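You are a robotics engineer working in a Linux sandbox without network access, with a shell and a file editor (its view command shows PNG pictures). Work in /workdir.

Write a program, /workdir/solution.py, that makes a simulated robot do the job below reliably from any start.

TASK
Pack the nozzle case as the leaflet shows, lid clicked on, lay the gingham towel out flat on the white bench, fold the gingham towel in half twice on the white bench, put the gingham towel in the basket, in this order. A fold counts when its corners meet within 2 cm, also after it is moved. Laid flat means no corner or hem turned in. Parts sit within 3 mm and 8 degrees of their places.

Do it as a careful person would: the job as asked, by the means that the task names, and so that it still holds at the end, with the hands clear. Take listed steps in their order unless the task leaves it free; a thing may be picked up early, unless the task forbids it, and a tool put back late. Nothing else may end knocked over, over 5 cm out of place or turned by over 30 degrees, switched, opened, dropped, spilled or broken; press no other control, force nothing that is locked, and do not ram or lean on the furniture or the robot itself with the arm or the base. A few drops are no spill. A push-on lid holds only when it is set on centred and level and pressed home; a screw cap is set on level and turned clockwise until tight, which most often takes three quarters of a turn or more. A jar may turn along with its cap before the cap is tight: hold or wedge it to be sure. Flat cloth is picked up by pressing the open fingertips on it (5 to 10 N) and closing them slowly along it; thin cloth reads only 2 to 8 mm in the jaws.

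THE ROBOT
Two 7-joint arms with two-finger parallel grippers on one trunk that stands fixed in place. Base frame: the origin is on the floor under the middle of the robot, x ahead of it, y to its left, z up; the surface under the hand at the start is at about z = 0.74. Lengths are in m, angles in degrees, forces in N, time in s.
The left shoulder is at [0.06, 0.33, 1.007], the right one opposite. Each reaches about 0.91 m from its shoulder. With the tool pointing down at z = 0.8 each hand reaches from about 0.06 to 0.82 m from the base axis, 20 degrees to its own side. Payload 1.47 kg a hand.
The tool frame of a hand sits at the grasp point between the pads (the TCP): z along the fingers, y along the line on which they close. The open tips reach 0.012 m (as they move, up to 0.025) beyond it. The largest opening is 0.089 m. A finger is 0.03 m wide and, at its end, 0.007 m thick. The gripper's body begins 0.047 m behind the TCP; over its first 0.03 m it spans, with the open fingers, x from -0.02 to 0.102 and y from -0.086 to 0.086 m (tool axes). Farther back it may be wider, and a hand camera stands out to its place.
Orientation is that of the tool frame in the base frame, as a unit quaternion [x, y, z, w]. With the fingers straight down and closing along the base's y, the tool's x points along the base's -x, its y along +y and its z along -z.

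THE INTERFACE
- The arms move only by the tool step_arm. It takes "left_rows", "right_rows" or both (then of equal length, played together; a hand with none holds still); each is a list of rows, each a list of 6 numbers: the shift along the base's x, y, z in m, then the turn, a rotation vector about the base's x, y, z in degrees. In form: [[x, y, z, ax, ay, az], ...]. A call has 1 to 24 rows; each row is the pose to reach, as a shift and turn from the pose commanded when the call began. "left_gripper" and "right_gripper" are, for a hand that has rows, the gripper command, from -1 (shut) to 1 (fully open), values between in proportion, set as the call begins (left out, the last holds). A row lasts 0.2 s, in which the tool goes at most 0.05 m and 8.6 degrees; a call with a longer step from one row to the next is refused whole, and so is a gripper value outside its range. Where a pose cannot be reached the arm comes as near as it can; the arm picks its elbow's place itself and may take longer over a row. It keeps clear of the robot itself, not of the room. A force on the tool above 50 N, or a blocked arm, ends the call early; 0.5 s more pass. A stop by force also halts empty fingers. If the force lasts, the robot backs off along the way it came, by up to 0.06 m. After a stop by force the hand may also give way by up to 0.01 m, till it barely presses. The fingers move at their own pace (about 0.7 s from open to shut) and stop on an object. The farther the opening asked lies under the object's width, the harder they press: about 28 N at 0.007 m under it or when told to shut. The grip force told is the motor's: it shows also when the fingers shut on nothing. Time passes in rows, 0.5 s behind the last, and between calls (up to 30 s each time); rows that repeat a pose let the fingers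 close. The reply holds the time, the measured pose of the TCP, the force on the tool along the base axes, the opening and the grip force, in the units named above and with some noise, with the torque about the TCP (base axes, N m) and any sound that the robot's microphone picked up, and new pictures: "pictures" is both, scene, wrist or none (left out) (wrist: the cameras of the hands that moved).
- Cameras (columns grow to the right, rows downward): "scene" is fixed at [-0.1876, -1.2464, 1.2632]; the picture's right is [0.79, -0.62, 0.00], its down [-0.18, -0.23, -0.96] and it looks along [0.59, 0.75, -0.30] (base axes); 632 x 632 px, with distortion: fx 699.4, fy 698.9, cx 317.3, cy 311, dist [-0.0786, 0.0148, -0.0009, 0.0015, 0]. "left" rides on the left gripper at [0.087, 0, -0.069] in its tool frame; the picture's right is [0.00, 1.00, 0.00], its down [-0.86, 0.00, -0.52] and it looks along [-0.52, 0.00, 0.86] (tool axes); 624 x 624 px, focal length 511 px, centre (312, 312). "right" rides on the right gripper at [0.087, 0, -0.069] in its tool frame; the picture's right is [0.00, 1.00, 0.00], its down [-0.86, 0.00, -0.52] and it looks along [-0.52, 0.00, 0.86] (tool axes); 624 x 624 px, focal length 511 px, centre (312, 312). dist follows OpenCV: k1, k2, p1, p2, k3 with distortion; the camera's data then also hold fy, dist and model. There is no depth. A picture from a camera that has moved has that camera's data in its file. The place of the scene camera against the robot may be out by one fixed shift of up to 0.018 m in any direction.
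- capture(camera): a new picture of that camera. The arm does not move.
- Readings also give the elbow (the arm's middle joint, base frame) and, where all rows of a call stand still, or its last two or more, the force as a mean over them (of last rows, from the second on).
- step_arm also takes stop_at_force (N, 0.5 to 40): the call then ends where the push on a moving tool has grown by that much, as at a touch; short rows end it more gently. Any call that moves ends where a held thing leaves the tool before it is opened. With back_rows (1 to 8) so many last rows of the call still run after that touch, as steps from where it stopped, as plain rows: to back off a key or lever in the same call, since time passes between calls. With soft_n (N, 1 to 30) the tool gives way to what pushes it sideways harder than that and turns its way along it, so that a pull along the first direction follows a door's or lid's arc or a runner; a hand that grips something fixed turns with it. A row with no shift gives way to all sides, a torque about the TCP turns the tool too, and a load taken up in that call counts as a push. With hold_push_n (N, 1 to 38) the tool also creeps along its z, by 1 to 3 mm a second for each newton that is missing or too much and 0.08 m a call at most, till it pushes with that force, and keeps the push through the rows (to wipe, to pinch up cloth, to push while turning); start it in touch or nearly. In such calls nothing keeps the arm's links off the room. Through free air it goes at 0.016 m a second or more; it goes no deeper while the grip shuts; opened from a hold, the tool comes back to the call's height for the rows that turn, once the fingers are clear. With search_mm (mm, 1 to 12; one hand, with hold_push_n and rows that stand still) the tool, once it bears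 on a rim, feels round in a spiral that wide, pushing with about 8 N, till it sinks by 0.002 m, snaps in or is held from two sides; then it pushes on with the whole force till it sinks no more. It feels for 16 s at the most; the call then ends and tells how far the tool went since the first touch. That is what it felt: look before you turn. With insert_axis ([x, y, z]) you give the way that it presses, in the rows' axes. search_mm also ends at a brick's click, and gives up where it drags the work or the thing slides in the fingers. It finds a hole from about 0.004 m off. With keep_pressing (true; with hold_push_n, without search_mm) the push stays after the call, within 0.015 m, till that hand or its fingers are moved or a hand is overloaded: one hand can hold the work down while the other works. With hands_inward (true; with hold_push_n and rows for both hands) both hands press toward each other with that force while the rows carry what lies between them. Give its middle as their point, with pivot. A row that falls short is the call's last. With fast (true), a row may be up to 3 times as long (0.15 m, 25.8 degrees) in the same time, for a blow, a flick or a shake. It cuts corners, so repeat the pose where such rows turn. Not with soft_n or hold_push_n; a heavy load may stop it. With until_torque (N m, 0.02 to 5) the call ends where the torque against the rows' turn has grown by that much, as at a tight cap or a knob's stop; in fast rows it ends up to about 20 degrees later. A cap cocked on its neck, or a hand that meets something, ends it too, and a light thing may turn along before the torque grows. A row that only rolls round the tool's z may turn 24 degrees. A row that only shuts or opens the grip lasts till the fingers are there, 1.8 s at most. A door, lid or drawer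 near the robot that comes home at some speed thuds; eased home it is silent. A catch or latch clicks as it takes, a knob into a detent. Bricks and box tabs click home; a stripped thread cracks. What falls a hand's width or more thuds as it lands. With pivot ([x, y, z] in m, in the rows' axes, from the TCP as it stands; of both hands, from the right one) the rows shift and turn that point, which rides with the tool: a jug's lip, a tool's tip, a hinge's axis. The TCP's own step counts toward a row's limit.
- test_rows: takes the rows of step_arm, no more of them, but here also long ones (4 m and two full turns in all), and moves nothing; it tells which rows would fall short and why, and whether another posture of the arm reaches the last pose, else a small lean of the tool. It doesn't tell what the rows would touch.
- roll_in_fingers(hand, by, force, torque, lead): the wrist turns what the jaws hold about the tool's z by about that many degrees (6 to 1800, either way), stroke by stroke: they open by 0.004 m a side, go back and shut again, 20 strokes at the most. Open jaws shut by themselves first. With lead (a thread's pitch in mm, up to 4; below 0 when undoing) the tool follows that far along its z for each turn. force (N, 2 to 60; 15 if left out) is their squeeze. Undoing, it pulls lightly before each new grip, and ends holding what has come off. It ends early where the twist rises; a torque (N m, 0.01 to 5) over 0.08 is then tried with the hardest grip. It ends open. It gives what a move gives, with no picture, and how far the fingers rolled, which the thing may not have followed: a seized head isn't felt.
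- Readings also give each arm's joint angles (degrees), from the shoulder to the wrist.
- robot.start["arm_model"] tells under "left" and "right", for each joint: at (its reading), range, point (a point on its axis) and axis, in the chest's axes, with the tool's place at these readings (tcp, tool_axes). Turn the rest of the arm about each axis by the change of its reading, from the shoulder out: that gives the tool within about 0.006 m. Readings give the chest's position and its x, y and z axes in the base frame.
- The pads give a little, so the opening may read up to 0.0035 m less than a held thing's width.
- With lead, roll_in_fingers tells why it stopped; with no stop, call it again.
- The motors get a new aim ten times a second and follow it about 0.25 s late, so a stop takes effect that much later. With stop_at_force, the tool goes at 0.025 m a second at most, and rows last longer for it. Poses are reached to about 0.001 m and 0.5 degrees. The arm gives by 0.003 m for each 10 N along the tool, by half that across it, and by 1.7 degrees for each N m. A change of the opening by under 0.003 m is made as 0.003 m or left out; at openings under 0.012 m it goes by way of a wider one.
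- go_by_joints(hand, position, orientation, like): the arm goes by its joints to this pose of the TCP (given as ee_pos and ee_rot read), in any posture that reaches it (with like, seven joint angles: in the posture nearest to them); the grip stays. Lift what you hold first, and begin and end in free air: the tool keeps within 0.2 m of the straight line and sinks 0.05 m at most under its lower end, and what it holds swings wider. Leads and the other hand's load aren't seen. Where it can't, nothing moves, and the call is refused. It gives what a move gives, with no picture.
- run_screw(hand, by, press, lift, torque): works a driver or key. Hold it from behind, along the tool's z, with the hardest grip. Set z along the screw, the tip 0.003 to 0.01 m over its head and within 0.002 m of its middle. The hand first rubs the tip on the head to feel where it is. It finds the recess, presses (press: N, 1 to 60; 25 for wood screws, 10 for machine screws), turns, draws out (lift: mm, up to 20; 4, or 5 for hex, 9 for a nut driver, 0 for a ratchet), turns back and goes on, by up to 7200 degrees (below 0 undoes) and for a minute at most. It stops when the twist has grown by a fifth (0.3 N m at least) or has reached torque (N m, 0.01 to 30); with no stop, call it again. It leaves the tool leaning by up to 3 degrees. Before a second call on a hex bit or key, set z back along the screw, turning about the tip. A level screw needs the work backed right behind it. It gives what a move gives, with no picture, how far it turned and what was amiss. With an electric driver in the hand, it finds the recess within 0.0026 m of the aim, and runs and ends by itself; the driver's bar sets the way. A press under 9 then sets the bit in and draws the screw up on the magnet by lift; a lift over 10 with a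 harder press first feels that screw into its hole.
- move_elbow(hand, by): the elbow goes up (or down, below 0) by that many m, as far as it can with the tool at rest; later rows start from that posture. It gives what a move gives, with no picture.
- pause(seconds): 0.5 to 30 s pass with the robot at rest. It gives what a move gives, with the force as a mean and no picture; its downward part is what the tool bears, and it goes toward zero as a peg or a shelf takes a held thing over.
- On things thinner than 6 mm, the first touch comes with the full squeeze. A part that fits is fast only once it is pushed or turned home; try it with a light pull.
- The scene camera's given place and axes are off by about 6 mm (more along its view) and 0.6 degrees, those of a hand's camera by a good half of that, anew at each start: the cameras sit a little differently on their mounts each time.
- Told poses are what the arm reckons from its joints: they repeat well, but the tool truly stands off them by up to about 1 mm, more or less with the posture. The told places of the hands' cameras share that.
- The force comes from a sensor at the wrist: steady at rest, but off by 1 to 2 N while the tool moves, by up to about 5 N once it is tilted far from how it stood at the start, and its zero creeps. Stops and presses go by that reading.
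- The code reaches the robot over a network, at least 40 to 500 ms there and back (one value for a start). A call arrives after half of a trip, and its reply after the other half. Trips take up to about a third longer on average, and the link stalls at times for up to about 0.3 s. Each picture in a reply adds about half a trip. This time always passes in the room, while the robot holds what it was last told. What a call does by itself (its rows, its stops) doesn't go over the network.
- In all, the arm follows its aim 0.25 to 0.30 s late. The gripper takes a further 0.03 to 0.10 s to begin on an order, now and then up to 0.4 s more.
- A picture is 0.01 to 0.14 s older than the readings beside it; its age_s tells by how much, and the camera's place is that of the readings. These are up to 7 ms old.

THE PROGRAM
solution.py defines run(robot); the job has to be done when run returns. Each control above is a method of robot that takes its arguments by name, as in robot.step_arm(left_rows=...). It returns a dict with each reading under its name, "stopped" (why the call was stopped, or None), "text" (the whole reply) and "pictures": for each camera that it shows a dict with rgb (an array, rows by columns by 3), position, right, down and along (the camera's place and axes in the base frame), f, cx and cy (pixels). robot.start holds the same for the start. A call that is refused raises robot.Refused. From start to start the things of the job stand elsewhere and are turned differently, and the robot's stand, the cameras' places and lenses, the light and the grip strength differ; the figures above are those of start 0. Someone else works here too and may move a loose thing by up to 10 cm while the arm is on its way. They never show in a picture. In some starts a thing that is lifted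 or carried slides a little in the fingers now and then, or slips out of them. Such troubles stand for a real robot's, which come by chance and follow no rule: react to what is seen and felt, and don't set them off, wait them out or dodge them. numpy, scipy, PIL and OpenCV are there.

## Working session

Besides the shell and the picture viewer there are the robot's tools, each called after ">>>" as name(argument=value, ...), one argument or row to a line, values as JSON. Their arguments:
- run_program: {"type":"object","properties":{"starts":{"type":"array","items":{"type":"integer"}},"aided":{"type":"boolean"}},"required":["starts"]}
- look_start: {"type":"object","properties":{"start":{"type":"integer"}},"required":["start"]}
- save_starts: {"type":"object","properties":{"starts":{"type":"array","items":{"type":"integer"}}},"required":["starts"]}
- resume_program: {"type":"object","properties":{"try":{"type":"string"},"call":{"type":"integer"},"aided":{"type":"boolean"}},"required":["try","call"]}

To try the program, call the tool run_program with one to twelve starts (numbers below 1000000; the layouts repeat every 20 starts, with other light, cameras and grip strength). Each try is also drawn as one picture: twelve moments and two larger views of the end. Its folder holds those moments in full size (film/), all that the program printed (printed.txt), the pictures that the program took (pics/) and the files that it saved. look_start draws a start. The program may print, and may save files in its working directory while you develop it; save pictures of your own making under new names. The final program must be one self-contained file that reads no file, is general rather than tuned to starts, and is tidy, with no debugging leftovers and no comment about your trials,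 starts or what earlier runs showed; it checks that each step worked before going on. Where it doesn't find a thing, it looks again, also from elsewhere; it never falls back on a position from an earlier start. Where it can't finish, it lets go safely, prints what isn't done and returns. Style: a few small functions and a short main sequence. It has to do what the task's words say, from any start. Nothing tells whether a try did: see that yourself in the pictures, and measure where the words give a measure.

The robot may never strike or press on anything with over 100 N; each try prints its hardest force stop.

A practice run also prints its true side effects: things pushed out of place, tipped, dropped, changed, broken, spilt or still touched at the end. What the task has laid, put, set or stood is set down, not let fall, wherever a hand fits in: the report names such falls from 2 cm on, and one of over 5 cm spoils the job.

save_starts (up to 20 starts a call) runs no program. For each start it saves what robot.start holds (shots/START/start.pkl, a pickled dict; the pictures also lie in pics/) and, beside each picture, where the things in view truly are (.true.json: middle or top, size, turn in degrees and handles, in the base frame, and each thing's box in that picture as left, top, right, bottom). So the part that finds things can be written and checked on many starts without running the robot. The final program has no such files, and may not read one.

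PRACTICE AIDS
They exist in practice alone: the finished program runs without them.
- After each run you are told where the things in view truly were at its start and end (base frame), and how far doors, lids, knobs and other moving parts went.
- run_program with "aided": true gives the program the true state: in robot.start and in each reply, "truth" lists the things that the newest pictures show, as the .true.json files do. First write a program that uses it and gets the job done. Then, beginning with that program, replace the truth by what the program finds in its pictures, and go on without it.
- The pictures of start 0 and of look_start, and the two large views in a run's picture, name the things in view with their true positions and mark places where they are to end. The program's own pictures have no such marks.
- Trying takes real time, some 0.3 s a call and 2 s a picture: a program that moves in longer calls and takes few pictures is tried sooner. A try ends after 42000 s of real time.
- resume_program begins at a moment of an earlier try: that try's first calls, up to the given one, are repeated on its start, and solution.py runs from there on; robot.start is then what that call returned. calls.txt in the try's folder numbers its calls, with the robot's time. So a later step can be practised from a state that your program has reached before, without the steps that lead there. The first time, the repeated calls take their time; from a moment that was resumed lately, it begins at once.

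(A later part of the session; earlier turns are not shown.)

```bash
cd /workdir; cat src/e_towel.py src/z_main.py
```

```text
# ---------------------------------------------------------------- handling cloth (a grip: each hand's fingertip pose)

FINGER, CLOTH = 0.0245, BENCH + 0.005
HEAP = 0.6  # a towel that covers less than this share of its area counts as a heap
SHY = 0.01  # the flat towel lies this far off the middle, away from the basket
GIVE = 0.0015  # a pressing hand gives this far towards the other side
HANDLE = 0.5  # the folded towel is carried by this share of its crease, from the near end
OUTER = {"left": 1, "right": -1}
NEAR, FAR = 1, -1
AHEAD, ASIDE = np.eye(2)
TIP = {"left": (-0.001, -0.013), "right": (0.003, 0.008)}


def by_tips(hand, p, lift=0.0):
    """The pose of the TCP that puts the fingertips at a pose, or that much short of it."""
    tips = p[:3] - rotation(p).apply([0, 0, lift])
    q = leaned(hand, np.r_[tips - rotation(p).apply([0, 0, FINGER]), p[3:]])
    return np.r_[tips - rotation(q).apply([0, 0, FINGER]), q[3:]]


def leaning(grip, lean, way):
    """The grip with the wrists leaned ahead of the fingertips along a way."""
    return {hand: np.r_[p[:4], lean * unit(heading(-way) - p[3])] for hand, p in grip.items()}


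def reach(arms, grip, lifts, **options):
    return arms.move({hand: [by_tips(hand, p, lift) for lift in lifts] for hand, p in grip.items()}, **options)


def middle_of(grip):
    return np.mean(list(grip.values()), 0)[:2]


def carry(arms, grip, stops, **options):
    """Moves the hands as one through stops: x, y and z of their middle, and its turn. Returns the new grip."""
    middle = np.mean(list(grip.values()), 0)[:3]
    way = np.array([np.r_[middle, 0], *stops])
    way = np.vstack([np.linspace(a, b, int(abs(b[3] - a[3]) / 14) + 2)[1:] for a, b in zip(way, way[1:])])
    turns = Rotation.from_euler("z", way[:, 3:], degrees=True)
    paths = {hand: np.c_[way[:, :3] + turns.apply(p[:3] - middle), way[:, 3] + p[3], np.tile(p[4:], (len(way), 1))]
             for hand, p in grip.items()}
    arms.move({hand: [by_tips(hand, p) for p in path] for hand, path in paths.items()}, **options)
    return {hand: path[-1] for hand, path in paths.items()}


def overview(arms, bench):
    """The left hand's view of the whole free space, with the right hand out of its way."""
    arms.move({"left": overhead("left", (bench.front + 0.11, bench.middle), 1.3),
               "right": pose((max(bench.front + 0.12, 0.4), bench.middle - 0.46), 0.92)}, width=WIDE)
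    arms.raise_elbow()
    for hand in BOTH:
        arms.unwind(hand)
    return arms.look("left")


def survey(arms, bench):
    """A view of the towel and its shape; the left hand then comes down well ahead of its shoulder."""
    view = overview(arms, bench)
    shape = towel_shape(view)
    if shape is None:
        shape, view = look_around(arms, (bench.front + 0.2, bench.middle), 0.5, towel_shape, "towel", "left")
    arms.move({"left": pose((max(bench.front + 0.2, 0.44), bench.middle + 0.15), 0.95)})
    return view, shape


def find_bench(arms):
    """Measures the free space; from then on the left elbow stays this side of the basket's far rim."""
    bench = Bench(0.3, 0.05, 0.25)
    for _ in range(4):
        guess, bench = bench, free_bench(overview(arms, bench))
        if bench is None:
            bench = look_around(arms, np.add(guess[:2], [0.2, 0]), 0.5, free_bench, "towel", "left")[0]
        if np.abs(np.subtract(guess, bench)[:2]).max() < 0.03:
            break
    arms.elbow_limit = bench.middle + bench.half + BASKET[0] - 0.06
    return bench


def hover(arms, grip, width, shift_of):
    """Brings the open hands over their spots and corrects these by a close look."""
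    reach(arms, grip, [0.08], width=width)
    arms.hold(grip, pictures="wrist")
    for hand, p in grip.items():
        shift = shift_of(hand, arms.view(hand))
        if shift is None:
            raise Setback("the towel is not where it was seen")
        p[:2] += shift


def touch_down(arms, grip, **options):
    """Lowers the fingertips gently; tells whether they got down without meeting anything."""
    reach(arms, grip, [0.047], **options)
    reach(arms, grip, [0], step=0.005, stop_at_force=4)
    return max(arms.at(hand)[2] - p[2] for hand, p in grip.items()) < FINGER + 0.012


def knead(arms, grip, widths, push=6, rows=1):
    """Keeps the fingertips pressed on the cloth while they go slowly through a series of openings."""
    arms.hold(grip, rows=3, hold_push_n=push)
    for width in widths:
        arms.hold(grip, rows=rows + (width == 0), hold_push_n=push, width=width)


def pinch(arms, grip, widths, push=6):
    """Draws the cloth up between the open fingertips."""
    if not touch_down(arms, grip):
        raise Setback("something is in the way")
    knead(arms, grip, widths, push)


def release(arms, grip, width=0.028):
    """Opens the fingers, draws them back off the cloth and raises the hands upright."""
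    arms.hold(grip, width=width)
    back = {hand: by_tips(hand, p, 0.025) for hand, p in grip.items()}
    arms.move({hand: [p, pose(p, p[2] + 0.06, p[3])] for hand, p in back.items()})


def lift_off(arms, hands):
    """Raises shut fingertips off the cloth; they open on the way, in case it clings to them."""
    arms.rise(hands, 0.02)
    arms.hold(hands, width=0.03)
    arms.rise(hands, 0.06)


def lift_clear(arms):
    arms.hold(BOTH, width=0.04)
    arms.move({hand: pose(p, max(p[2], 0.87), p[3]) for hand, p in zip(BOTH, map(arms.at, BOTH))})


def put_down(arms, bench):
    """Draws whatever cloth still hangs from the hands down onto the bench and lets go of it."""
    grip = {hand: pose(p, p[2], p[3]) for hand, p in zip(BOTH, map(arms.at, BOTH))
            if 0.0005 < arms.opening(hand) < 0.015 and p[2] > BENCH + 0.06}
    if len(grip) == 1:
        (hand,), (other,) = grip, set(BOTH) - set(grip)
        arms.move({other: pose((max(bench.front + 0.12, 0.4), bench.middle + 0.42 * OUTER[other]), 1.0)}, width=0.04)
        way = [(0.24, 0.0, 1.3), (0.24, -0.17, 1.26), (0.12, 0.16, 0.85), (0.1, 0.19, 0.78)]
        arms.move({hand: [pose((bench.front + x, bench.middle + y * OUTER[hand]), z) for x, y, z in way]}, step=0.04)
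    elif grip:
        apart = np.abs(grip["left"] - grip["right"])
        way, length = (-AHEAD, 0.285) if apart[1] > apart[0] else (ASIDE, 0.2)
        lay(arms, grip, length, [bench.front + 0.18, bench.middle] + 0.42 * length * way, way)
    lift_clear(arms)


def stretch(arms, grip):
    """Moves the hands apart till the edge between them is just taut."""
    def pull():
        arms.hold(BOTH, rows=3)
        return (arms.last["right_contact_force"][1] - arms.last["left_contact_force"][1]) / 2

    def spaced(gap):
        return {hand: np.r_[p[0], middle_of(grip)[1] + OUTER[hand] * gap / 2, p[2:]] for hand, p in grip.items()}
    slack = pull()
    reach(arms, spaced(0.48), [0], step=0.01, stop_at_force=3)
    gap = arms.at("left")[1] - arms.at("right")[1]
    while pull() - slack > 1.2 and gap > 0.2:
        gap -= 0.008
        reach(arms, spaced(gap), [0])
    return spaced(gap)


def lay(arms, grip, length, end, way, drag=0.02, height=0.007, run_up=0.05):
    """Lands the foot of the hanging cloth and draws it out flat along a way, the hands ending at end."""
    grip = carry(arms, grip, [(*end - (length + drag + run_up) * way, BENCH + length + 0.03, 0)], step=0.04, rest=2)
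    stops = [(length + drag - 0.02, length - 0.015), (0.04, height + 0.018), (0, height)]
    return carry(arms, grip, [(*end - back * way, BENCH + up, 0) for back, up in stops], step=0.04)


# ---------------------------------------------------------------- spreading and folding the towel

def hem(shape, side):
    """The near or far hem: its corner for each hand, and its turn."""
    left, right = shape.corners[[0, 1] if side == NEAR else [3, 2]]
    return {"left": left, "right": right}, heading(left - right) - 90


def inside(bench, shape, side, across, along):
    """A grip that closes across the hem, inside both of its corners and clear of what stands beside them."""
    corners, turn = hem(shape, side)
    grip = {}
    for hand, corner in corners.items():
        inset = max(along, OUTER[hand] * (corner[1] - bench.middle) - bench.half + 0.018)
        spot = corner + side * across * unit(turn) - OUTER[hand] * inset * unit(turn + 90)
        grip[hand] = pose(spot, CLOTH, 180 - 90 * OUTER[hand] + turn)
    if grip["left"][1] - grip["right"][1] < 0.23:
        raise Setback("the towel leaves no room for both hands")
    return grip


def flaw(shape, side):
    """How much is turned in along the near or far hem."""
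    first = 0 if side == NEAR else 2
    return max(shape.blunt[first:first + 2].max(), (TOWEL[0] - shape.sides[first]) / 3)


def is_flat(shape, tolerance):
    full_size = shape.sides[[1, 3]].min() > TOWEL[1] - tolerance and shape.area > 0.97
    return full_size and max(flaw(shape, NEAR), flaw(shape, FAR)) < tolerance


def spread(arms, bench, shape, side, flip):
    """Hangs the towel from the corners of a hem and lays it down, turned over or not; returns where that hem ends."""
    corners, turn = hem(shape, side)
    heaped = shape.area < HEAP
    if heaped:
        grip, turn = {hand: pose(corner + TIP[hand], CLOTH) for hand, corner in corners.items()}, 0
        if grip["left"][1] - grip["right"][1] < 0.19:
            raise Setback("the towel leaves no room for both hands")
    else:
        grip = inside(bench, shape, side, 0.01, 0.01)
    hover(arms, grip, 0.04, lambda hand, view: corner_shift(view, corners[hand], turn + OUTER[hand] * (90 + 45 * side)))
    pinch(arms, grip, (0.028, 0.016, 0))
    if min(map(arms.opening, BOTH)) < 0.001:
        raise Setback("missed a corner")
    gap = np.linalg.norm(grip["left"][:2] - grip["right"][:2]) - 0.02
    high = {hand: pose((bench.front + 0.22, bench.middle + OUTER[hand] * gap / 2), 1.075, p[3] - turn, -15 * heaped)
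            for hand, p in grip.items()}
    arms.move({hand: [by_tips(hand, grip[hand], 0.05), by_tips(hand, high[hand])] for hand in BOTH})
    grip = stretch(arms, high)
    if min(map(arms.opening, BOTH)) < 0.0008:
        raise Setback("a corner slipped out")
    bunched = (grip["left"][1] - grip["right"][1] < 0.41) * np.sign(arms.opening("right") - arms.opening("left"))
    way = side if flip else -side
    end = (max(bench.front + 0.325, 0.555) if way > 0 else bench.front + 0.055, bench.middle - SHY + 0.033 * bunched)
    release(arms, lay(arms, grip, 0.285, np.array(end), way * AHEAD))
    return -way


def slide(arms, grip, shifts, step):
    """Presses the shut fingertips on the cloth and slides it along, each hand by its own shift."""
    if not touch_down(arms, grip, width=0):
        raise Setback("something is in the way")
    arms.hold(BOTH, rows=3, hold_push_n=5)
    ends = {hand: arms.at(hand) + np.r_[shift, 0, 0, 0, 0] for hand, shift in zip(BOTH, shifts)}
    arms.move(ends, step=step, hold_push_n=5)
    lift_off(arms, BOTH)


def centre(arms, bench, shape):
    """Slides the towel back if, at its full size, it is too close to what stands around it; returns its shape."""
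    far, left = shape.corners.max(0)
    off = np.array([bench.front + 0.345 - far, bench.middle - SHY + TOWEL[0] / 2 - left])
    if off[0] > -0.012 and off[1] < 0.02 and left < bench.middle + bench.half - 0.006:
        return shape
    slide(arms, inside(bench, shape, NEAR, 0.05, shape.sides[0] / 2 - 0.14), (off, off), 0.012)
    return survey(arms, bench)[1]


def square(arms, bench, shape):
    """Pulls the weave along the diagonal that spreading leaves short, till that is the longer; returns the shape."""
    for _ in range(3):
        longer = np.diff(np.linalg.norm(shape.corners[:2] - shape.corners[2:], axis=1))[0]
        if longer > 0.017:
            break
        grip = {hand: inside(bench, shape, side, 0.03, 0.035)[hand] for hand, side in zip(BOTH, (FAR, NEAR))}
        pull = np.clip(0.011 - 0.5 * longer, 0.0095, 0.013)
        slide(arms, grip, (pull * np.array([0.8, 0.84]), -pull * np.array([0.3, 0.84])), 0.004)
        shape = survey(arms, bench)[1]
    return shape


def iron(arms, bench, shape, side):
    """Strokes the corners of a hem outwards, just over the cloth, and presses them flat."""
    ends = inside(bench, shape, side, 0.0, 0.009 - np.clip(TOWEL[0] - 0.01 - shape.sides[1 - side], 0, 0.03))
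    if touch_down(arms, inside(bench, shape, side, 0.06, 0.05), width=0):
        reach(arms, ends, [-0.001], step=0.015)
        arms.hold(BOTH, rows=4, hold_push_n=8)
    lift_off(arms, BOTH)


def open_side(arms, bench, shape, side):
    """Strokes along a hem to turn back the right side where it lies folded over; the left hand pins the towel."""
    short = min(TOWEL[0] - shape.sides[1 - side], 0.06)
    start, end = (inside(bench, shape, side, 0.02, along) for along in (short + 0.02, 0.012 - short))
    if touch_down(arms, start, width=0):
        arms.hold(LEFT, rows=4, hold_push_n=10, keep_pressing=True)
        arms.hold(RIGHT, rows=3, hold_push_n=3)
        stroke = {"right": arms.at("right") + end["right"] - start["right"]}
        arms.move(stroke, step=0.005, hold_push_n=3, stop_at_force=11)
    arms.rise(BOTH, 0.08, width=0.012)


def knead_corner(arms, shape, index, inset, widths, z=BENCH + 0.002):
    """Works a corner between two fingertips on its diagonal, the outer one on its very tip."""
    hand, side = ("left", "right", "right", "left")[index], NEAR if index < 2 else FAR
    corner, outward = shape.corners[index], hem(shape, side)[1] + OUTER[hand] * (90 + 45 * side)
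    spot = corner - inset * unit(outward) + 0.004 * OUTER[hand] * side * unit(outward + 90)
    grip = {hand: pose(spot, CLOTH, wrap(outward + 90, 180, 180))}
    hover(arms, grip, widths[0], lambda _, view: corner_shift(view, corner, outward, z))
    if touch_down(arms, grip):
        knead(arms, grip, widths[1:], rows=3)
    reach(arms, grip, [0.08])


def smooth(arms, bench, sides):
    """Pulls pleats and flaps out of the corners of these hems and irons them; returns the towel's shape."""
    shape = survey(arms, bench)[1]
    if shape.area < 0.75:
        return shape
    pleated = [index for side in sides for index in (1 - side, 2 - side) if shape.blunt[index] > 0.012]
    for index in pleated:
        knead_corner(arms, shape, index, 0.034, (0.044, 0.059, 0.074, WIDE))
        shape = survey(arms, bench)[1]
    for side in sides:
        before = 0
        while before + 0.008 < shape.sides[1 - side] < TOWEL[0] - 0.019:
            before = shape.sides[1 - side]
            open_side(arms, bench, centre(arms, bench, shape), side)
            shape = survey(arms, bench)[1]
    for side in sides:
        iron(arms, bench, shape, side)
    return survey(arms, bench)[1]


def flatten(arms, bench):
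    """Spreads and smooths the towel till it lies flat; a hem that stays tucked under is turned to the top."""
    shape, held, flip = survey(arms, bench)[1], FAR, True
    for tolerance in np.linspace(0.013, 0.023, 7):
        try:
            heaped, tucked = shape.area < HEAP, flaw(shape, -held) > max(0.02, flaw(shape, held))
< truncated lines 322-331 >
... 0.044), BENCH + 0.012)
        except Setback:
            put_down(arms, bench)
            shape = survey(arms, bench)[1]
    raise Setback("the towel does not lie flat")


def beside(grip):
    """The grip with each hand upright and well out to its own side."""
    return {hand: pose(p[:2] + 0.11 * OUTER[hand] * ASIDE, p[2], p[3]) for hand, p in grip.items()}


def over_middle(arms, view, shape):
    """Brings the left hand over the near end of the towel's middle line and the right one over its far end."""
    near, far = middle_line(shape)
    turn = heading(far - near)
    grip = {"left": pose(near + 0.024 * unit(turn), CLOTH, 180 + turn),
            "right": pose(far - 0.024 * unit(turn), CLOTH, 360 + turn)}
    grip["right"][4:] = leaned("right", grip["right"] + [0, 0, FINGER, 0, 0, 0], out=turn)[4:]
    reach(arms, beside(grip), [0.13], width=0.043)
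    hover(arms, grip, 0.043, lambda hand, close: weave_shift(close, view, grip[hand][:2]))
    return {hand: p + [0, OUTER[hand] * GIVE, 0, 0, 0, 0] for hand, p in grip.items()}, turn


def check_hold(arms, grip, least):
    """Lifts the pinched cloth a little; if a hand holds less than its least thickness, both smooth it down again."""
    reach(arms, grip, [0.02], step=0.02)
    if any(arms.opening(hand) < thickness for hand, thickness in zip(BOTH, least)):
        reach(arms, grip, [0], step=0.01)
        knead(arms, grip, np.arange(0.014, 0.07, 0.012), 8)
        reach(arms, grip, [0.07])
        reach(arms, beside(grip), [0.12])
        raise Setback("missed a layer of the towel")


def fold_once(arms, bench, view, shape):
    """Lifts the towel across its middle so that it hangs double, turns it a quarter and lays it down, crease near."""
    (grip, turn), length = over_middle(arms, view, shape), TOWEL[0] / 2 - 0.02
    pinch(arms, grip, (0.031, 0.018, 0), 8)
    check_hold(arms, grip, (0.001, 0.001))
    room, top = bench.half - TOWEL[1] / 2 - 0.02, BENCH + length + 0.035
    end = np.clip([0.36, 0.04], [bench.front + 0.07, bench.middle - room], [bench.front + 0.1, bench.middle - 0.015])
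    stops = [(*middle_of(grip), top, -20 - turn), (bench.front + 0.22, end[1], top, -90 - turn)]
    grip = carry(arms, grip, stops, step=0.035)
    release(arms, lay(arms, leaning(grip, 55, -end), length, end, -AHEAD, height=0.015, run_up=0.03), 0.02)


def take_corners(arms, corner, turn, sweep):
    """Scoops up both layers of a raised edge just short of its far corner; returns where that corner is.

    The lower finger skims the bench; with a sweep the upper one comes in from further out, for layers that gape.
    """
    spot = corner - 0.032 * unit(turn)
    grip = leaning({"left": pose(spot, BENCH, 180 + turn)}, 30, unit(turn + 90))
    widths = (0.07, 0.05, 0.03, 0.015, 0)[not sweep:]
    hover(arms, grip, widths[0], lambda _, view: corner_shift(view, corner, turn + 25 + 60 * sweep, BENCH + 0.005))
    for width in widths:
        stage = {"left": grip["left"] + np.r_[sweep * width * unit(turn - 90), max(width / 4 + 0.0055, 0.008), 0, 0, 0]}
        if width == widths[0]:
            touch_down(arms, stage)
        else:
            reach(arms, stage, [0], width=width, rest=1)
    return corner + grip["left"][:2] - spot


def pinch_near_end(arms, shape, across, yaw, push):
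    """The right hand pinches the near end of the towel's left side, with the left hand out of its way."""
    near, far = shape.corners[[0, 3]]
    turn = heading(far - near)
    grip = {"right": pose(near + 0.008 * unit(turn) + across * unit(turn - 90), CLOTH, yaw + turn)}
    arms.move({"left": pose(far + 0.08 * ASIDE, 0.95), "right": pose(near - 0.12 * ASIDE, 0.92, yaw + turn)})
    hover(arms, grip, 0.04, lambda _, view: corner_shift(view, near, turn + 135, BENCH + 0.008))
    pinch(arms, grip, (0.028, 0.016, 0), push)
    return grip


def raise_side(arms, shape, grip, slope, swing):
    """Raises the pinched end of the left side and swings it to the right, both about the far end."""
    near, far = shape.corners[[0, 3]]
    turn, (back, up) = heading(far - near), (shape.sides[3] - 0.014) * unit(slope)
    raised = pose(far - back * unit(turn + swing), BENCH + up - 0.005, grip["right"][3] + swing)
    reach(arms, leaning({"right": raised}, 20, unit(turn - 110)), [0], step=0.03)
    return raised


def give_up(arms, grip, why):
    """The right hand lays the pinched end back where it took it, and both hands withdraw."""
    arms.move({"left": pose(arms.at("left")[:2] + 0.04 * ASIDE, 0.95)}, width=0.05)
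    reach(arms, grip, [0.01], step=0.025)
    release(arms, grip)
    raise Setback(why)


def take_side(arms, shape):
    """Takes the left side of the once folded towel at both ends; returns where its far corner is."""
    far, turn = shape.corners[3], heading(shape.corners[3] - shape.corners[0])
    grip, corner = pinch_near_end(arms, shape, 0.0155, 360, 10), far + 0.014 * unit(turn + 140)
    if arms.opening("right") > 0.0034:
        raise_side(arms, shape, grip, 35, 20)
    else:
        knead(arms, grip, (0.016, 0.028, 0.04), 8)
    if 0.0034 < arms.opening("right") < 0.02:
        with suppress(Setback):
            for sweep in (0, 0.25, 0.25):
                corner = take_corners(arms, corner, turn + 20, sweep)
                if arms.opening("left") > 0.00215:
                    return corner
                arms.hold(LEFT, width=0.04)
    give_up(arms, grip, "missed a layer of the towel")


def along_side(near, far, inward, up, leans, pitch):
    """The grip on both ends of a side, so far to its left and so high, the wrists leaned to the right and back."""
    turn = heading(far - near)
    ends = np.array([far - 0.026 * unit(turn), near + 0.015 * unit(turn)]) + np.outer(inward, unit(turn + 90))
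    return {hand: np.r_[end, BENCH + up, turn + yaw, way * pitch, way * lean]
            for hand, end, yaw, way, lean in zip(BOTH, ends, (180, 360), (-1, 1), leans)}


def turn_over(arms, near, far, spare):
    """Draws the towel's right side to near and far, and brings the held side over onto it; returns the grip.

    The left hand stays short by spare, and by as much again as a deep grip has drawn the towel too far.
    """
    turn = heading(far - near)
    for stop in [(0.22, 0.13, (-15, 25), 0), (0.13 + spare, 0.105, (0, 20), 10), (0.077 + spare, 0.07, (5, 15), 10)]:
        reach(arms, along_side(near, far, *stop), [0], step=0.025)
    arms.hold(BOTH, pictures="wrist")
    near, far = near - 0.015 * (AHEAD - ASIDE), far - 0.015 * AHEAD
    near_shift = corner_shift(arms.view("right"), near, turn - 135, BENCH + 0.008, 0.06)
    far_shift = corner_shift(arms.view("left"), far, turn - 45, BENCH + 0.004, 0.06)
    if near_shift is None or far_shift is None:
        raise Setback("the towel is not where it was seen")
    far, spare = far + far_shift, spare + np.clip(far_shift[1] + 0.001, -0.004, 0.01)
    near = far + np.linalg.norm(far - far_shift - near) * unit(heading(near + near_shift - far))
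    reach(arms, along_side(near, far, (0.045 + spare, 0.045), 0.04, (45, 30), 20), [0], step=0.015)
    return along_side(near, far, (0.024 + 0.7 * spare, 0.012), 0.017, (45, 30), 20)


def draw_even(arms, grip, stripe):
    """Draws the far corners out till the stripe at the towel's middle rolls up the crease; tells if it is not past."""
    turn = grip["left"][3] - 180
    for _ in range(5):
        reach(arms, grip, [0], step=0.015, pictures="wrist")
        seen = stripe_at_crest(arms.view("left"), grip["left"][:2], turn)
        ahead = 0 if seen is None else wrap(seen + stripe - 0.26, 0.15, 1)
        if ahead > -0.15:
            break
        grip["left"][:2] -= 0.004 * unit(turn + 90)
    return ahead < 0.24


def fold_again(arms, bench, view, shape):
    """Turns the left half of the folded towel over like a page and sets its corners on the right ones."""
    near, far = middle_line(shape)
    stripe = red_stripe(view, 0.85 * near + 0.15 * far, heading(far - near), BENCH + 0.008, 0.024)
    far = np.array([max(take_side(arms, shape)[0], 0.545), min(bench.middle, 0.02)])
    for spare in (0, 0.009, 0.018):
        grip = turn_over(arms, far + shape.corners[0] - shape.corners[3], far, spare)
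        if draw_even(arms, grip, stripe):
            break
    release(arms, {hand: p + [0, 0, 0.004, 0, 0, 0] for hand, p in grip.items()}, 0.018)
    reach(arms, beside(grip), [0.13])
    turn = grip["left"][3] - 180
    pat(arms, grip["left"][:2] + 0.035 * unit(turn - 42), turn - 45)


def pat(arms, corner, outward):
    """Strokes the corners that lie on each other outwards and presses them flat."""
    start, end = ({"left": pose(corner - back * unit(outward), BENCH + 0.013, outward + 270)} for back in (0.06, 0.02))
    reach(arms, start, [0.08], width=0)
    if touch_down(arms, start):
        reach(arms, end, [0], step=0.015)
        arms.hold(LEFT, rows=8, hold_push_n=8)
    lift_off(arms, LEFT)


def make_room(arms, bench, shape):
    """Slides the once folded towel straight and away from the basket, so that a hand fits in between."""
    grip = inside(bench, shape, NEAR, 0.1, 0.025)
    spots = np.array([p[:2] for p in grip.values()])
    middle, gap = np.array([spots[:, 0].mean(), bench.middle - 0.015]), np.linalg.norm(spots[0] - spots[1])
    slide(arms, grip, middle + np.outer([0.5, -0.5], gap * ASIDE) - spots, 0.012)


def folds_in(shape):
    """How often the towel is folded, going by its sides; None if it is neither flat nor neatly folded."""
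    for folds, size in enumerate([TOWEL, TOWEL[::-1] / [1, 2], TOWEL[::-1] / 2]):
        if np.abs(shape.sides - np.tile(size, 2)).max() < 0.03:
            return folds


def fold_twice(arms, bench):
    for _ in range(9):
        view, shape = survey(arms, bench)
        folds = folds_in(shape)
        if folds == 2:
            return
        if folds is None:
            flatten(arms, bench)
            continue
        try:
            if folds == 1 and shape.corners[:, 1].max() > bench.middle + bench.half - 0.06:
                make_room(arms, bench, shape)
            else:
                (fold_once, fold_again)[folds](arms, bench, view, shape)
        except Setback:
            put_down(arms, bench)
    raise Setback("the folds do not come out right")


def squeeze_crease(arms, edge, yaw):
    """Takes the raised crease by its faces; where it jams flat across the jaws, again at another slant."""
    grips = [{"left": np.r_[edge, yaw, 25, lean]} for lean in (30, 45, 15)]
    reach(arms, grips[0], [0.08], width=0.06)
    reach(arms, grips[0], [0.02])
    for grip in grips:
        if arms.opening("left") < 0.035:
            arms.hold(LEFT, width=0.035)
        reach(arms, grip, [-0.025], step=0.008, stop_at_force=4)
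        for width in (0.035, 0.02, 0):
            arms.hold(LEFT, width=width)
        if arms.opening("left") < 0.007:
            break
    return arms.opening("left") > 0.002


def hand_over(arms, edge, raised, turn):
    """Both hands bring the crease down level, and the right one lets go of it; returns the left one's grip."""
    span = np.linalg.norm(raised[:3] - edge) - 0.005
    grip = {"left": pose(edge, BENCH + 0.03, 180 + turn)}
    level = leaning({"right": pose(edge[:2] - span * unit(turn - 8), BENCH + 0.04, raised[3])}, 20, unit(turn - 170))
    reach(arms, {**leaning(grip, 25, ASIDE), **level}, [0], step=0.02)
    arms.hold(RIGHT, width=0.028)
    back = by_tips("right", level["right"], 0.03)
    arms.move({"right": [back, back + [0, -0.08, 0.02, 0, 0, 0], pose(back[:2] + [0.03, -0.2], 0.88, 270)]})
    return grip


def take_crease(arms, shape):
    """The right hand raises the closed corner, so that the left one can take the crease; returns its grip."""
    far, turn = shape.corners[3], heading(shape.corners[3] - shape.corners[0])
    corner = pinch_near_end(arms, shape, 0.008, 405, 6)
    if arms.opening("right") < 0.0015:
        give_up(arms, corner, "missed the corner")
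    raised = raise_side(arms, shape, corner, 30, 0)
    edge = HANDLE * np.r_[far, BENCH] + (1 - HANDLE) * raised[:3]
    if not squeeze_crease(arms, edge, 180 + turn):
        give_up(arms, corner, "missed the crease")
    return hand_over(arms, edge, raised, turn)


def to_basket(arms, grip, basket):
    """Draws the folded towel by its crease low over the basket's rim and lays it on the bottom."""
    way, turn = unit(basket[2] + 90), basket[2] + 180 - grip["left"][3]
    middle = basket[:2] + (HANDLE - 0.5) * TOWEL[0] / 2 * unit(basket[2])
    stops = [(*middle_of(grip), BENCH + 0.02, 0), (*middle - 0.23 * way, BENCH + 0.03, turn)]
    grip = carry(arms, leaning(grip, 0, way), stops, step=0.025)
    stops = [(-0.15, 0.1), (-0.04, 0.1), (0.028, 0.035), (0.038, 0.015)]
    grip = carry(arms, grip, [(*middle + along * way, BENCH + up, 0) for along, up in stops], step=0.02)
    arms.hold(LEFT, width=0.028)
    # On its way up the rear finger tips the upright crease over forwards.
    stops = [(0.05, 0.03), (0.068, 0.058)]
    carry(arms, grip, [(*middle + along * way, BENCH + up, 0) for along, up in stops], step=0.02)
    arms.rise(LEFT, 0.05)


def stow(arms, bench):
    """Brings the folded towel into the basket and looks whether it lies within the rim."""
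    for _ in range(4):
        arms.hold(LEFT, width=WIDE)
        basket, view = look_around(arms, (bench.front + 0.17, bench.middle + 0.39), 0.52, find_basket, "basket", "left")
        if lies_in(towel_shape(view, BENCH + 0.012), basket):
            return
        shape = survey(arms, bench)[1]
        if folds_in(shape) != 2:
            raise Setback("the towel does not lie folded on the bench or in the basket")
        try:
            to_basket(arms, take_crease(arms, shape), basket)
        except Setback:
            lift_clear(arms)
    raise Setback("the towel does not come along")


# ---------------------------------------------------------------- the job

def attempt(step, recover, arms, *args, tries=3):
    """Runs a step; after a setback the hands let go safely and the step begins anew with a look."""
    for left in reversed(range(tries)):
        try:
            return step(arms, *args)
        except (Setback, arms.robot.Refused):
            recover(arms)
            if not left:
                raise


def run(robot):
    arms = Arms(robot)
    to_do = ["pack the nozzles", "click the lid on", "lay the towel flat", "fold it twice", "put it in the basket"]
    try:
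        case = attempt(pack_nozzles, stand_down, arms)
        to_do.pop(0)
        attempt(close_lid, stand_down, arms, case)
        to_do.pop(0)
        bench = attempt(find_bench, lift_clear, arms)
        for step in (flatten, fold_twice, stow):
            attempt(step, lift_clear, arms, bench, tries=2)
            to_do.pop(0)
        print("The case is packed and shut, and the towel lies folded in the basket.")
    except (Setback, robot.Refused) as trouble:
        print(f"Stopped: {trouble}. Not done: {', '.join(to_do)}.")
```

View /workdir/v/a.png

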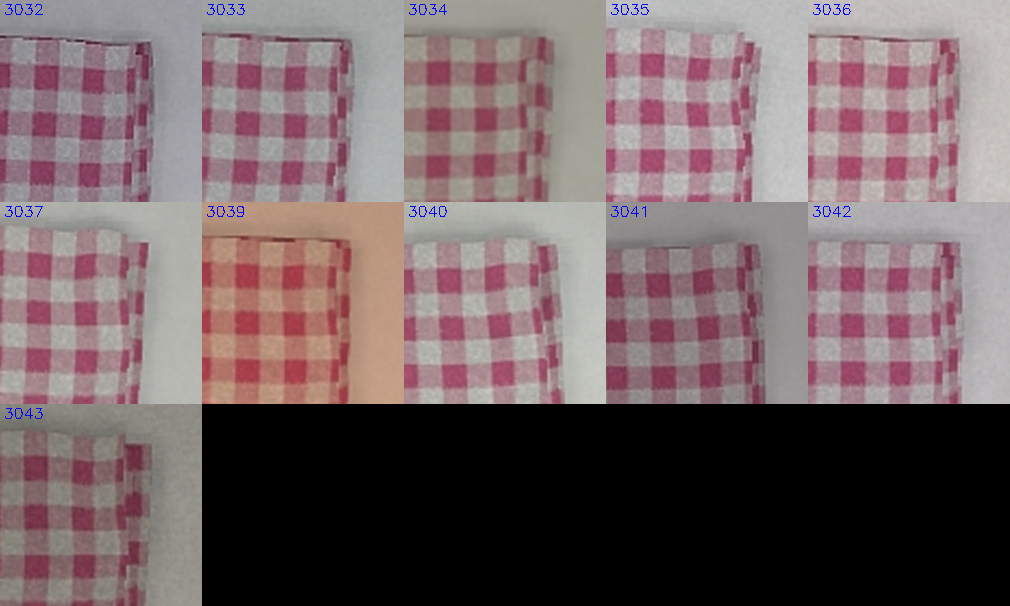

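```bash
cd /workdir; cat t_ev.py t_sq.py t_last.py; ls runs/147_start3043 runs/147_start3043/pics | head -100; sed -n 318,335p src/e_towel.py
```

```text
import json,cv2,numpy as np,sys,glob
exec(open('final_143.py').read())
def load(f,mount):
    j=json.load(open(f[:-4]+'.json')); j['rgb']=cv2.imread(f)[...,::-1].copy()
    axes=np.array([j['right'],j['down'],j['along']]); tcp=np.array(j['position'])-MOUNT@axes
    v=View(j,tcp,MOUNT); v.tcp=tcp
    v.z=axes.T@np.array([0,-.52,.86]); return v
ims=[]
for d in sorted(glob.glob(f'runs/{sys.argv[1]}_start*')):
    F=sorted(glob.glob(d+'/pics/*_left.png')); V=[load(f,0) for f in F[-16:]]; F=F[-16:]
    once=[i for i,v in enumerate(V) if v.position[2]>1.25 and towel_shape(v) is not None and folds_in(towel_shape(v))==1]
    if not once: continue
    i=once[-1]; sh=towel_shape(V[i]); near,far=middle_line(sh)
    stripe=red_stripe(V[i],.85*near+.15*far,heading(far-near),BENCH+.008,.024); out=[]
    for k in range(i+1,len(V)):
        v=V[k]
        if v.position[2]>1.1:
            s2=towel_shape(v); out.append('twice '+str(np.round(s2.sides*1000))); p=Plan(v,s2.corners[2],(45,45),BENCH+.006)
            pts=at_height(s2.corners[2]+np.array([-.03,.025])+np.mgrid[50:-51:-.5,50:-51:-.5].transpose(1,2,0)/1000,BENCH+.006)
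            im=cv2.remap(v.rgb,np.float32(v.project(pts)),None,cv2.INTER_CUBIC)[...,::-1].clip(0,255).astype('uint8').copy(); cv2.putText(im,d[-4:],(3,14),0,.5,(255,0,0),1); ims.append(im); break
        tips=v.tcp+v.z*FINGER
        if abs(v.z[1])>.55 and tips[2]<.77:
            seen=stripe_at_crest(v,tips[:2],0.)
            out.append('%s y%.0f %s'%(F[k][-12:-9],tips[1]*1000,None if seen is None else round(wrap(seen+stripe-.26,.15,1),2)))
    print(d[-4:],np.round(sh.sides*1000),'s%.2f'%stripe,*out)
ims+=[ims[0]*0]*(-len(ims)%5)
cv2.imwrite('v/a.png',np.vstack([np.hstack(ims[i:i+5]) for i in range(0,len(ims),5)]))
exec(open('t_ev.py').read().split('ims=[]')[0])
ims=[]
def crop(v,c,tag,h=40):
    pts=at_height(c+np.mgrid[h:-h-.1:-.5,h:-h-.1:-.5].transpose(1,2,0)/1000,BENCH+.004)
    im=cv2.remap(v.rgb,np.float32(v.project(pts)),None,cv2.INTER_CUBIC)[...,::-1].clip(0,255).astype('uint8').copy(); cv2.putText(im,tag,(3,14),0,.5,(255,0,0),1); return im
for d in sorted(glob.glob(f'runs/{sys.argv[1]}_start*')):
    out=[]; last=None
    for f in sorted(glob.glob(d+'/pics/*_left.png'))[1:]:
        if json.load(open(f[:-4]+'.json'))['position'][2]<1.27: continue
        v=load(f,0); s=towel_shape(v)
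        if s is None: continue
        lo=np.diff(np.linalg.norm(s.corners[:2]-s.corners[2:],axis=1))[0]
        if s.area>.9: out.append('%s:%.0f'%(f[-12:-9],lo*1000)); flat=s
        elif folds_in(s)==1: out.append('ONCE'); last=(v,s)
        else: out.append('%.1f'%s.area)
    if last:
        print(d[-4:],*out,np.round(flat.sides*1000),np.round(flat.blunt*1000))
        ims.append(np.vstack([crop(last[0],last[1].corners[k]+[-.02,s*.015],d[-4:]+n) for k,s,n in ((3,-1,'L'),(2,1,'R'))]))
cv2.imwrite('v/a.png',np.hstack(ims))
import sys,glob,cv2,numpy as np
# t_last.py size cols RUN_start:n[:skip] ... last n pictures of a plain run
size,c=map(int,sys.argv[1:3]); ims=[]
for a in sys.argv[3:]:
    w=a.split(':'); F=sorted(glob.glob(f'runs/{w[0]}*/pics/*.png')); k=int(w[2]) if len(w)>2 else 0
    for f in F[len(F)-int(w[1])-k:len(F)-k]:
        im=cv2.resize(cv2.imread(f),(size,size),interpolation=cv2.INTER_AREA); cv2.putText(im,f.split('/')[-1][:-4],(3,14),0,.5,(255,0,0),1); ims.append(im)
ims+=[ims[0]*0]*(-len(ims)%c)
cv2.imwrite('v/a.png',np.vstack([np.hstack(ims[i:i+c]) for i in range(0,len(ims),c)]))
runs/147_start3043:
calls.txt
film
film.png
pics
printed.txt
solution.py

runs/147_start3043/pics:
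000_left.json
000_left.png
000_right.json
000_right.png
000_scene.json
000_scene.png
004_right.json
004_right.png
007_right.json
007_right.png
010_right.json
010_right.png
017_right.json
017_right.png
026_right.json
026_right.png
028_right.json
028_right.png
036_right.json
036_right.png
044_right.json
044_right.png
047_right.json
047_right.png
054_right.json
054_right.png
063_right.json
063_right.png
065_right.json
065_right.png
072_right.json
072_right.png
081_right.json
081_right.png
084_right.json
084_right.png
091_right.json
091_right.png
099_right.json
099_right.png
102_right.json
102_right.png
109_right.json
109_right.png
118_right.json
118_right.png
120_right.json
120_right.png
127_right.json
127_right.png
135_right.json
135_right.png
137_right.json
137_right.png
144_right.json
144_right.png
152_right.json
152_right.png
154_right.json
154_right.png
156_right.json
156_right.png
159_right.json
159_right.png
166_right.json
166_right.png
191_left.json
191_left.png
193_left.json
193_left.png
195_left.json
195_left.png
201_left.json
201_left.png
201_right.json
201_right.png
222_left.json
222_left.png
238_left.json
238_left.png
246_left.json
246_left.png
246_right.json
246_right.png
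269_left.json
269_left.png
292_left.json
292_left.png
307_left.json
307_left.png
312_left.json
    shape, held, flip = survey(arms, bench)[1], FAR, True
    for tolerance in np.linspace(0.013, 0.023, 7):
        try:
            heaped, tucked = shape.area < HEAP, flaw(shape, -held) > max(0.02, flaw(shape, held))
            flip = heaped or not flip and (tucked or tolerance > 0.019)
            side = NEAR if heaped else held if flip else -held
            held = spread(arms, bench, centre(arms, bench, shape) if side == FAR else shape, side, flip)
            shape = smooth(arms, bench, [-held] if flip else [held, -held])
            if not flip and shape.blunt.max() > 0.012:
                shape = smooth(arms, bench, [NEAR if shape.blunt.argmax() < 2 else FAR])
            if not flip and is_flat(shape, tolerance):
                # Spreading leaves the far left corner curled up; arching it the other way takes that out.
                shape = square(arms, bench, centre(arms, bench, shape))
                return knead_corner(arms, shape, 3, 0.024, (0.044, 0.034, 0.024, 0.044), BENCH + 0.012)
        except Setback:
            put_down(arms, bench)
            shape = survey(arms, bench)[1]
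    raise Setback("the towel does not lie flat")
```

```bash
cd /workdir; cat runs/147_start3043/printed.txt | tail -20; for s in 3043 3035 3034 3036; do echo == $s; tail -52 runs/147_start$s/calls.txt | cut -c1-170; done | head -120
```

```text
The case is packed and shut, and the towel lies folded in the basket.
== 3043
393 604.7 s step_arm
394 606.3 s step_arm
395 607.3 s step_arm
396 608.5 s move_elbow
397 609.4 s step_arm
398 611.9 s step_arm
399 613.1 s step_arm
400 614.7 s step_arm
401 617.1 s step_arm
402 618.8 s step_arm
403 620.4 s step_arm
404 622.0 s step_arm
405 623.6 s step_arm
406 624.7 s step_arm
407 625.9 s step_arm
408 626.7 s step_arm
409 627.6 s step_arm
410 630.2 s step_arm
411 631.4 s step_arm
412 632.5 s step_arm
413 633.7 s step_arm
414 636.7 s step_arm
415 638.1 s step_arm
416 640.5 s step_arm
417 641.4 s step_arm
418 642.4 s step_arm
419 644.8 s step_arm
420 645.8 s step_arm
421 646.9 s step_arm
422 647.9 s step_arm
423 648.9 s step_arm
424 650.1 s step_arm
425 651.0 s step_arm
426 652.0 s step_arm
427 653.0 s step_arm
428 654.2 s step_arm
429 656.0 s step_arm
430 656.8 s step_arm
431 662.5 s step_arm
432 668.1 s step_arm
433 669.8 s step_arm
434 671.1 s step_arm
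435 676.3 s step_arm
436 678.1 s step_arm
437 682.5 s step_arm
438 683.8 s step_arm
439 685.0 s step_arm
440 686.0 s step_arm
441 687.2 s step_arm
442 688.9 s step_arm
443 689.9 s step_arm
444 690.7 s step_arm
== 3035
352 669.1 s step_arm
353 671.6 s step_arm
354 673.9 s step_arm
355 675.1 s step_arm
356 678.0 s step_arm
357 680.3 s step_arm
358 682.8 s step_arm
359 684.7 s step_arm
360 686.1 s step_arm
361 687.6 s step_arm
362 693.1 s step_arm
363 694.3 s step_arm
364 696.4 s go_by_joints
365 697.5 s step_arm
366 700.2 s step_arm
367 701.3 s step_arm
368 702.6 s move_elbow
369 705.7 s step_arm
370 707.6 s step_arm
371 709.7 s move_elbow
372 712.4 s step_arm
373 714.3 s move_elbow
374 715.3 s step_arm
375 717.9 s step_arm
376 723.4 s step_arm
377 726.1 s step_arm
378 727.6 s step_arm
379 728.6 s step_arm
380 730.0 s step_arm
381 732.9 s step_arm
382 734.4 s step_arm
383 735.9 s step_arm
384 737.8 s step_arm
385 743.8 s step_arm
386 745.5 s step_arm
387 747.8 s step_arm
388 749.1 s step_arm
389 751.7 s step_arm
390 753.0 s step_arm
391 758.9 s step_arm
392 764.8 s step_arm
393 766.7 s step_arm
394 768.0 s step_arm
395 773.4 s step_arm
396 776.1 s step_arm
397 781.4 s step_arm
398 784.2 s step_arm
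399 785.6 s step_arm
400 786.9 s step_arm
401 789.2 s step_arm
402 791.5 s step_arm
403 792.6 s step_arm
== 3034
393 712.6 s step_arm
394 714.9 s step_arm
395 716.2 s step_arm
396 717.3 s step_arm
397 720.4 s step_arm
398 722.0 s step_arm
399 724.0 s step_arm
400 724.8 s step_arm
401 728.1 s step_arm
402 729.3 s step_arm
403 731.5 s step_arm
404 732.4 s step_arm
405 733.6 s step_arm
```

```bash
cd /workdir; python3 t_last.py 400 4 147_start3043:4 147_start3035:4 147_start3034:4 147_start3036:4
```

```text
(no output)
```

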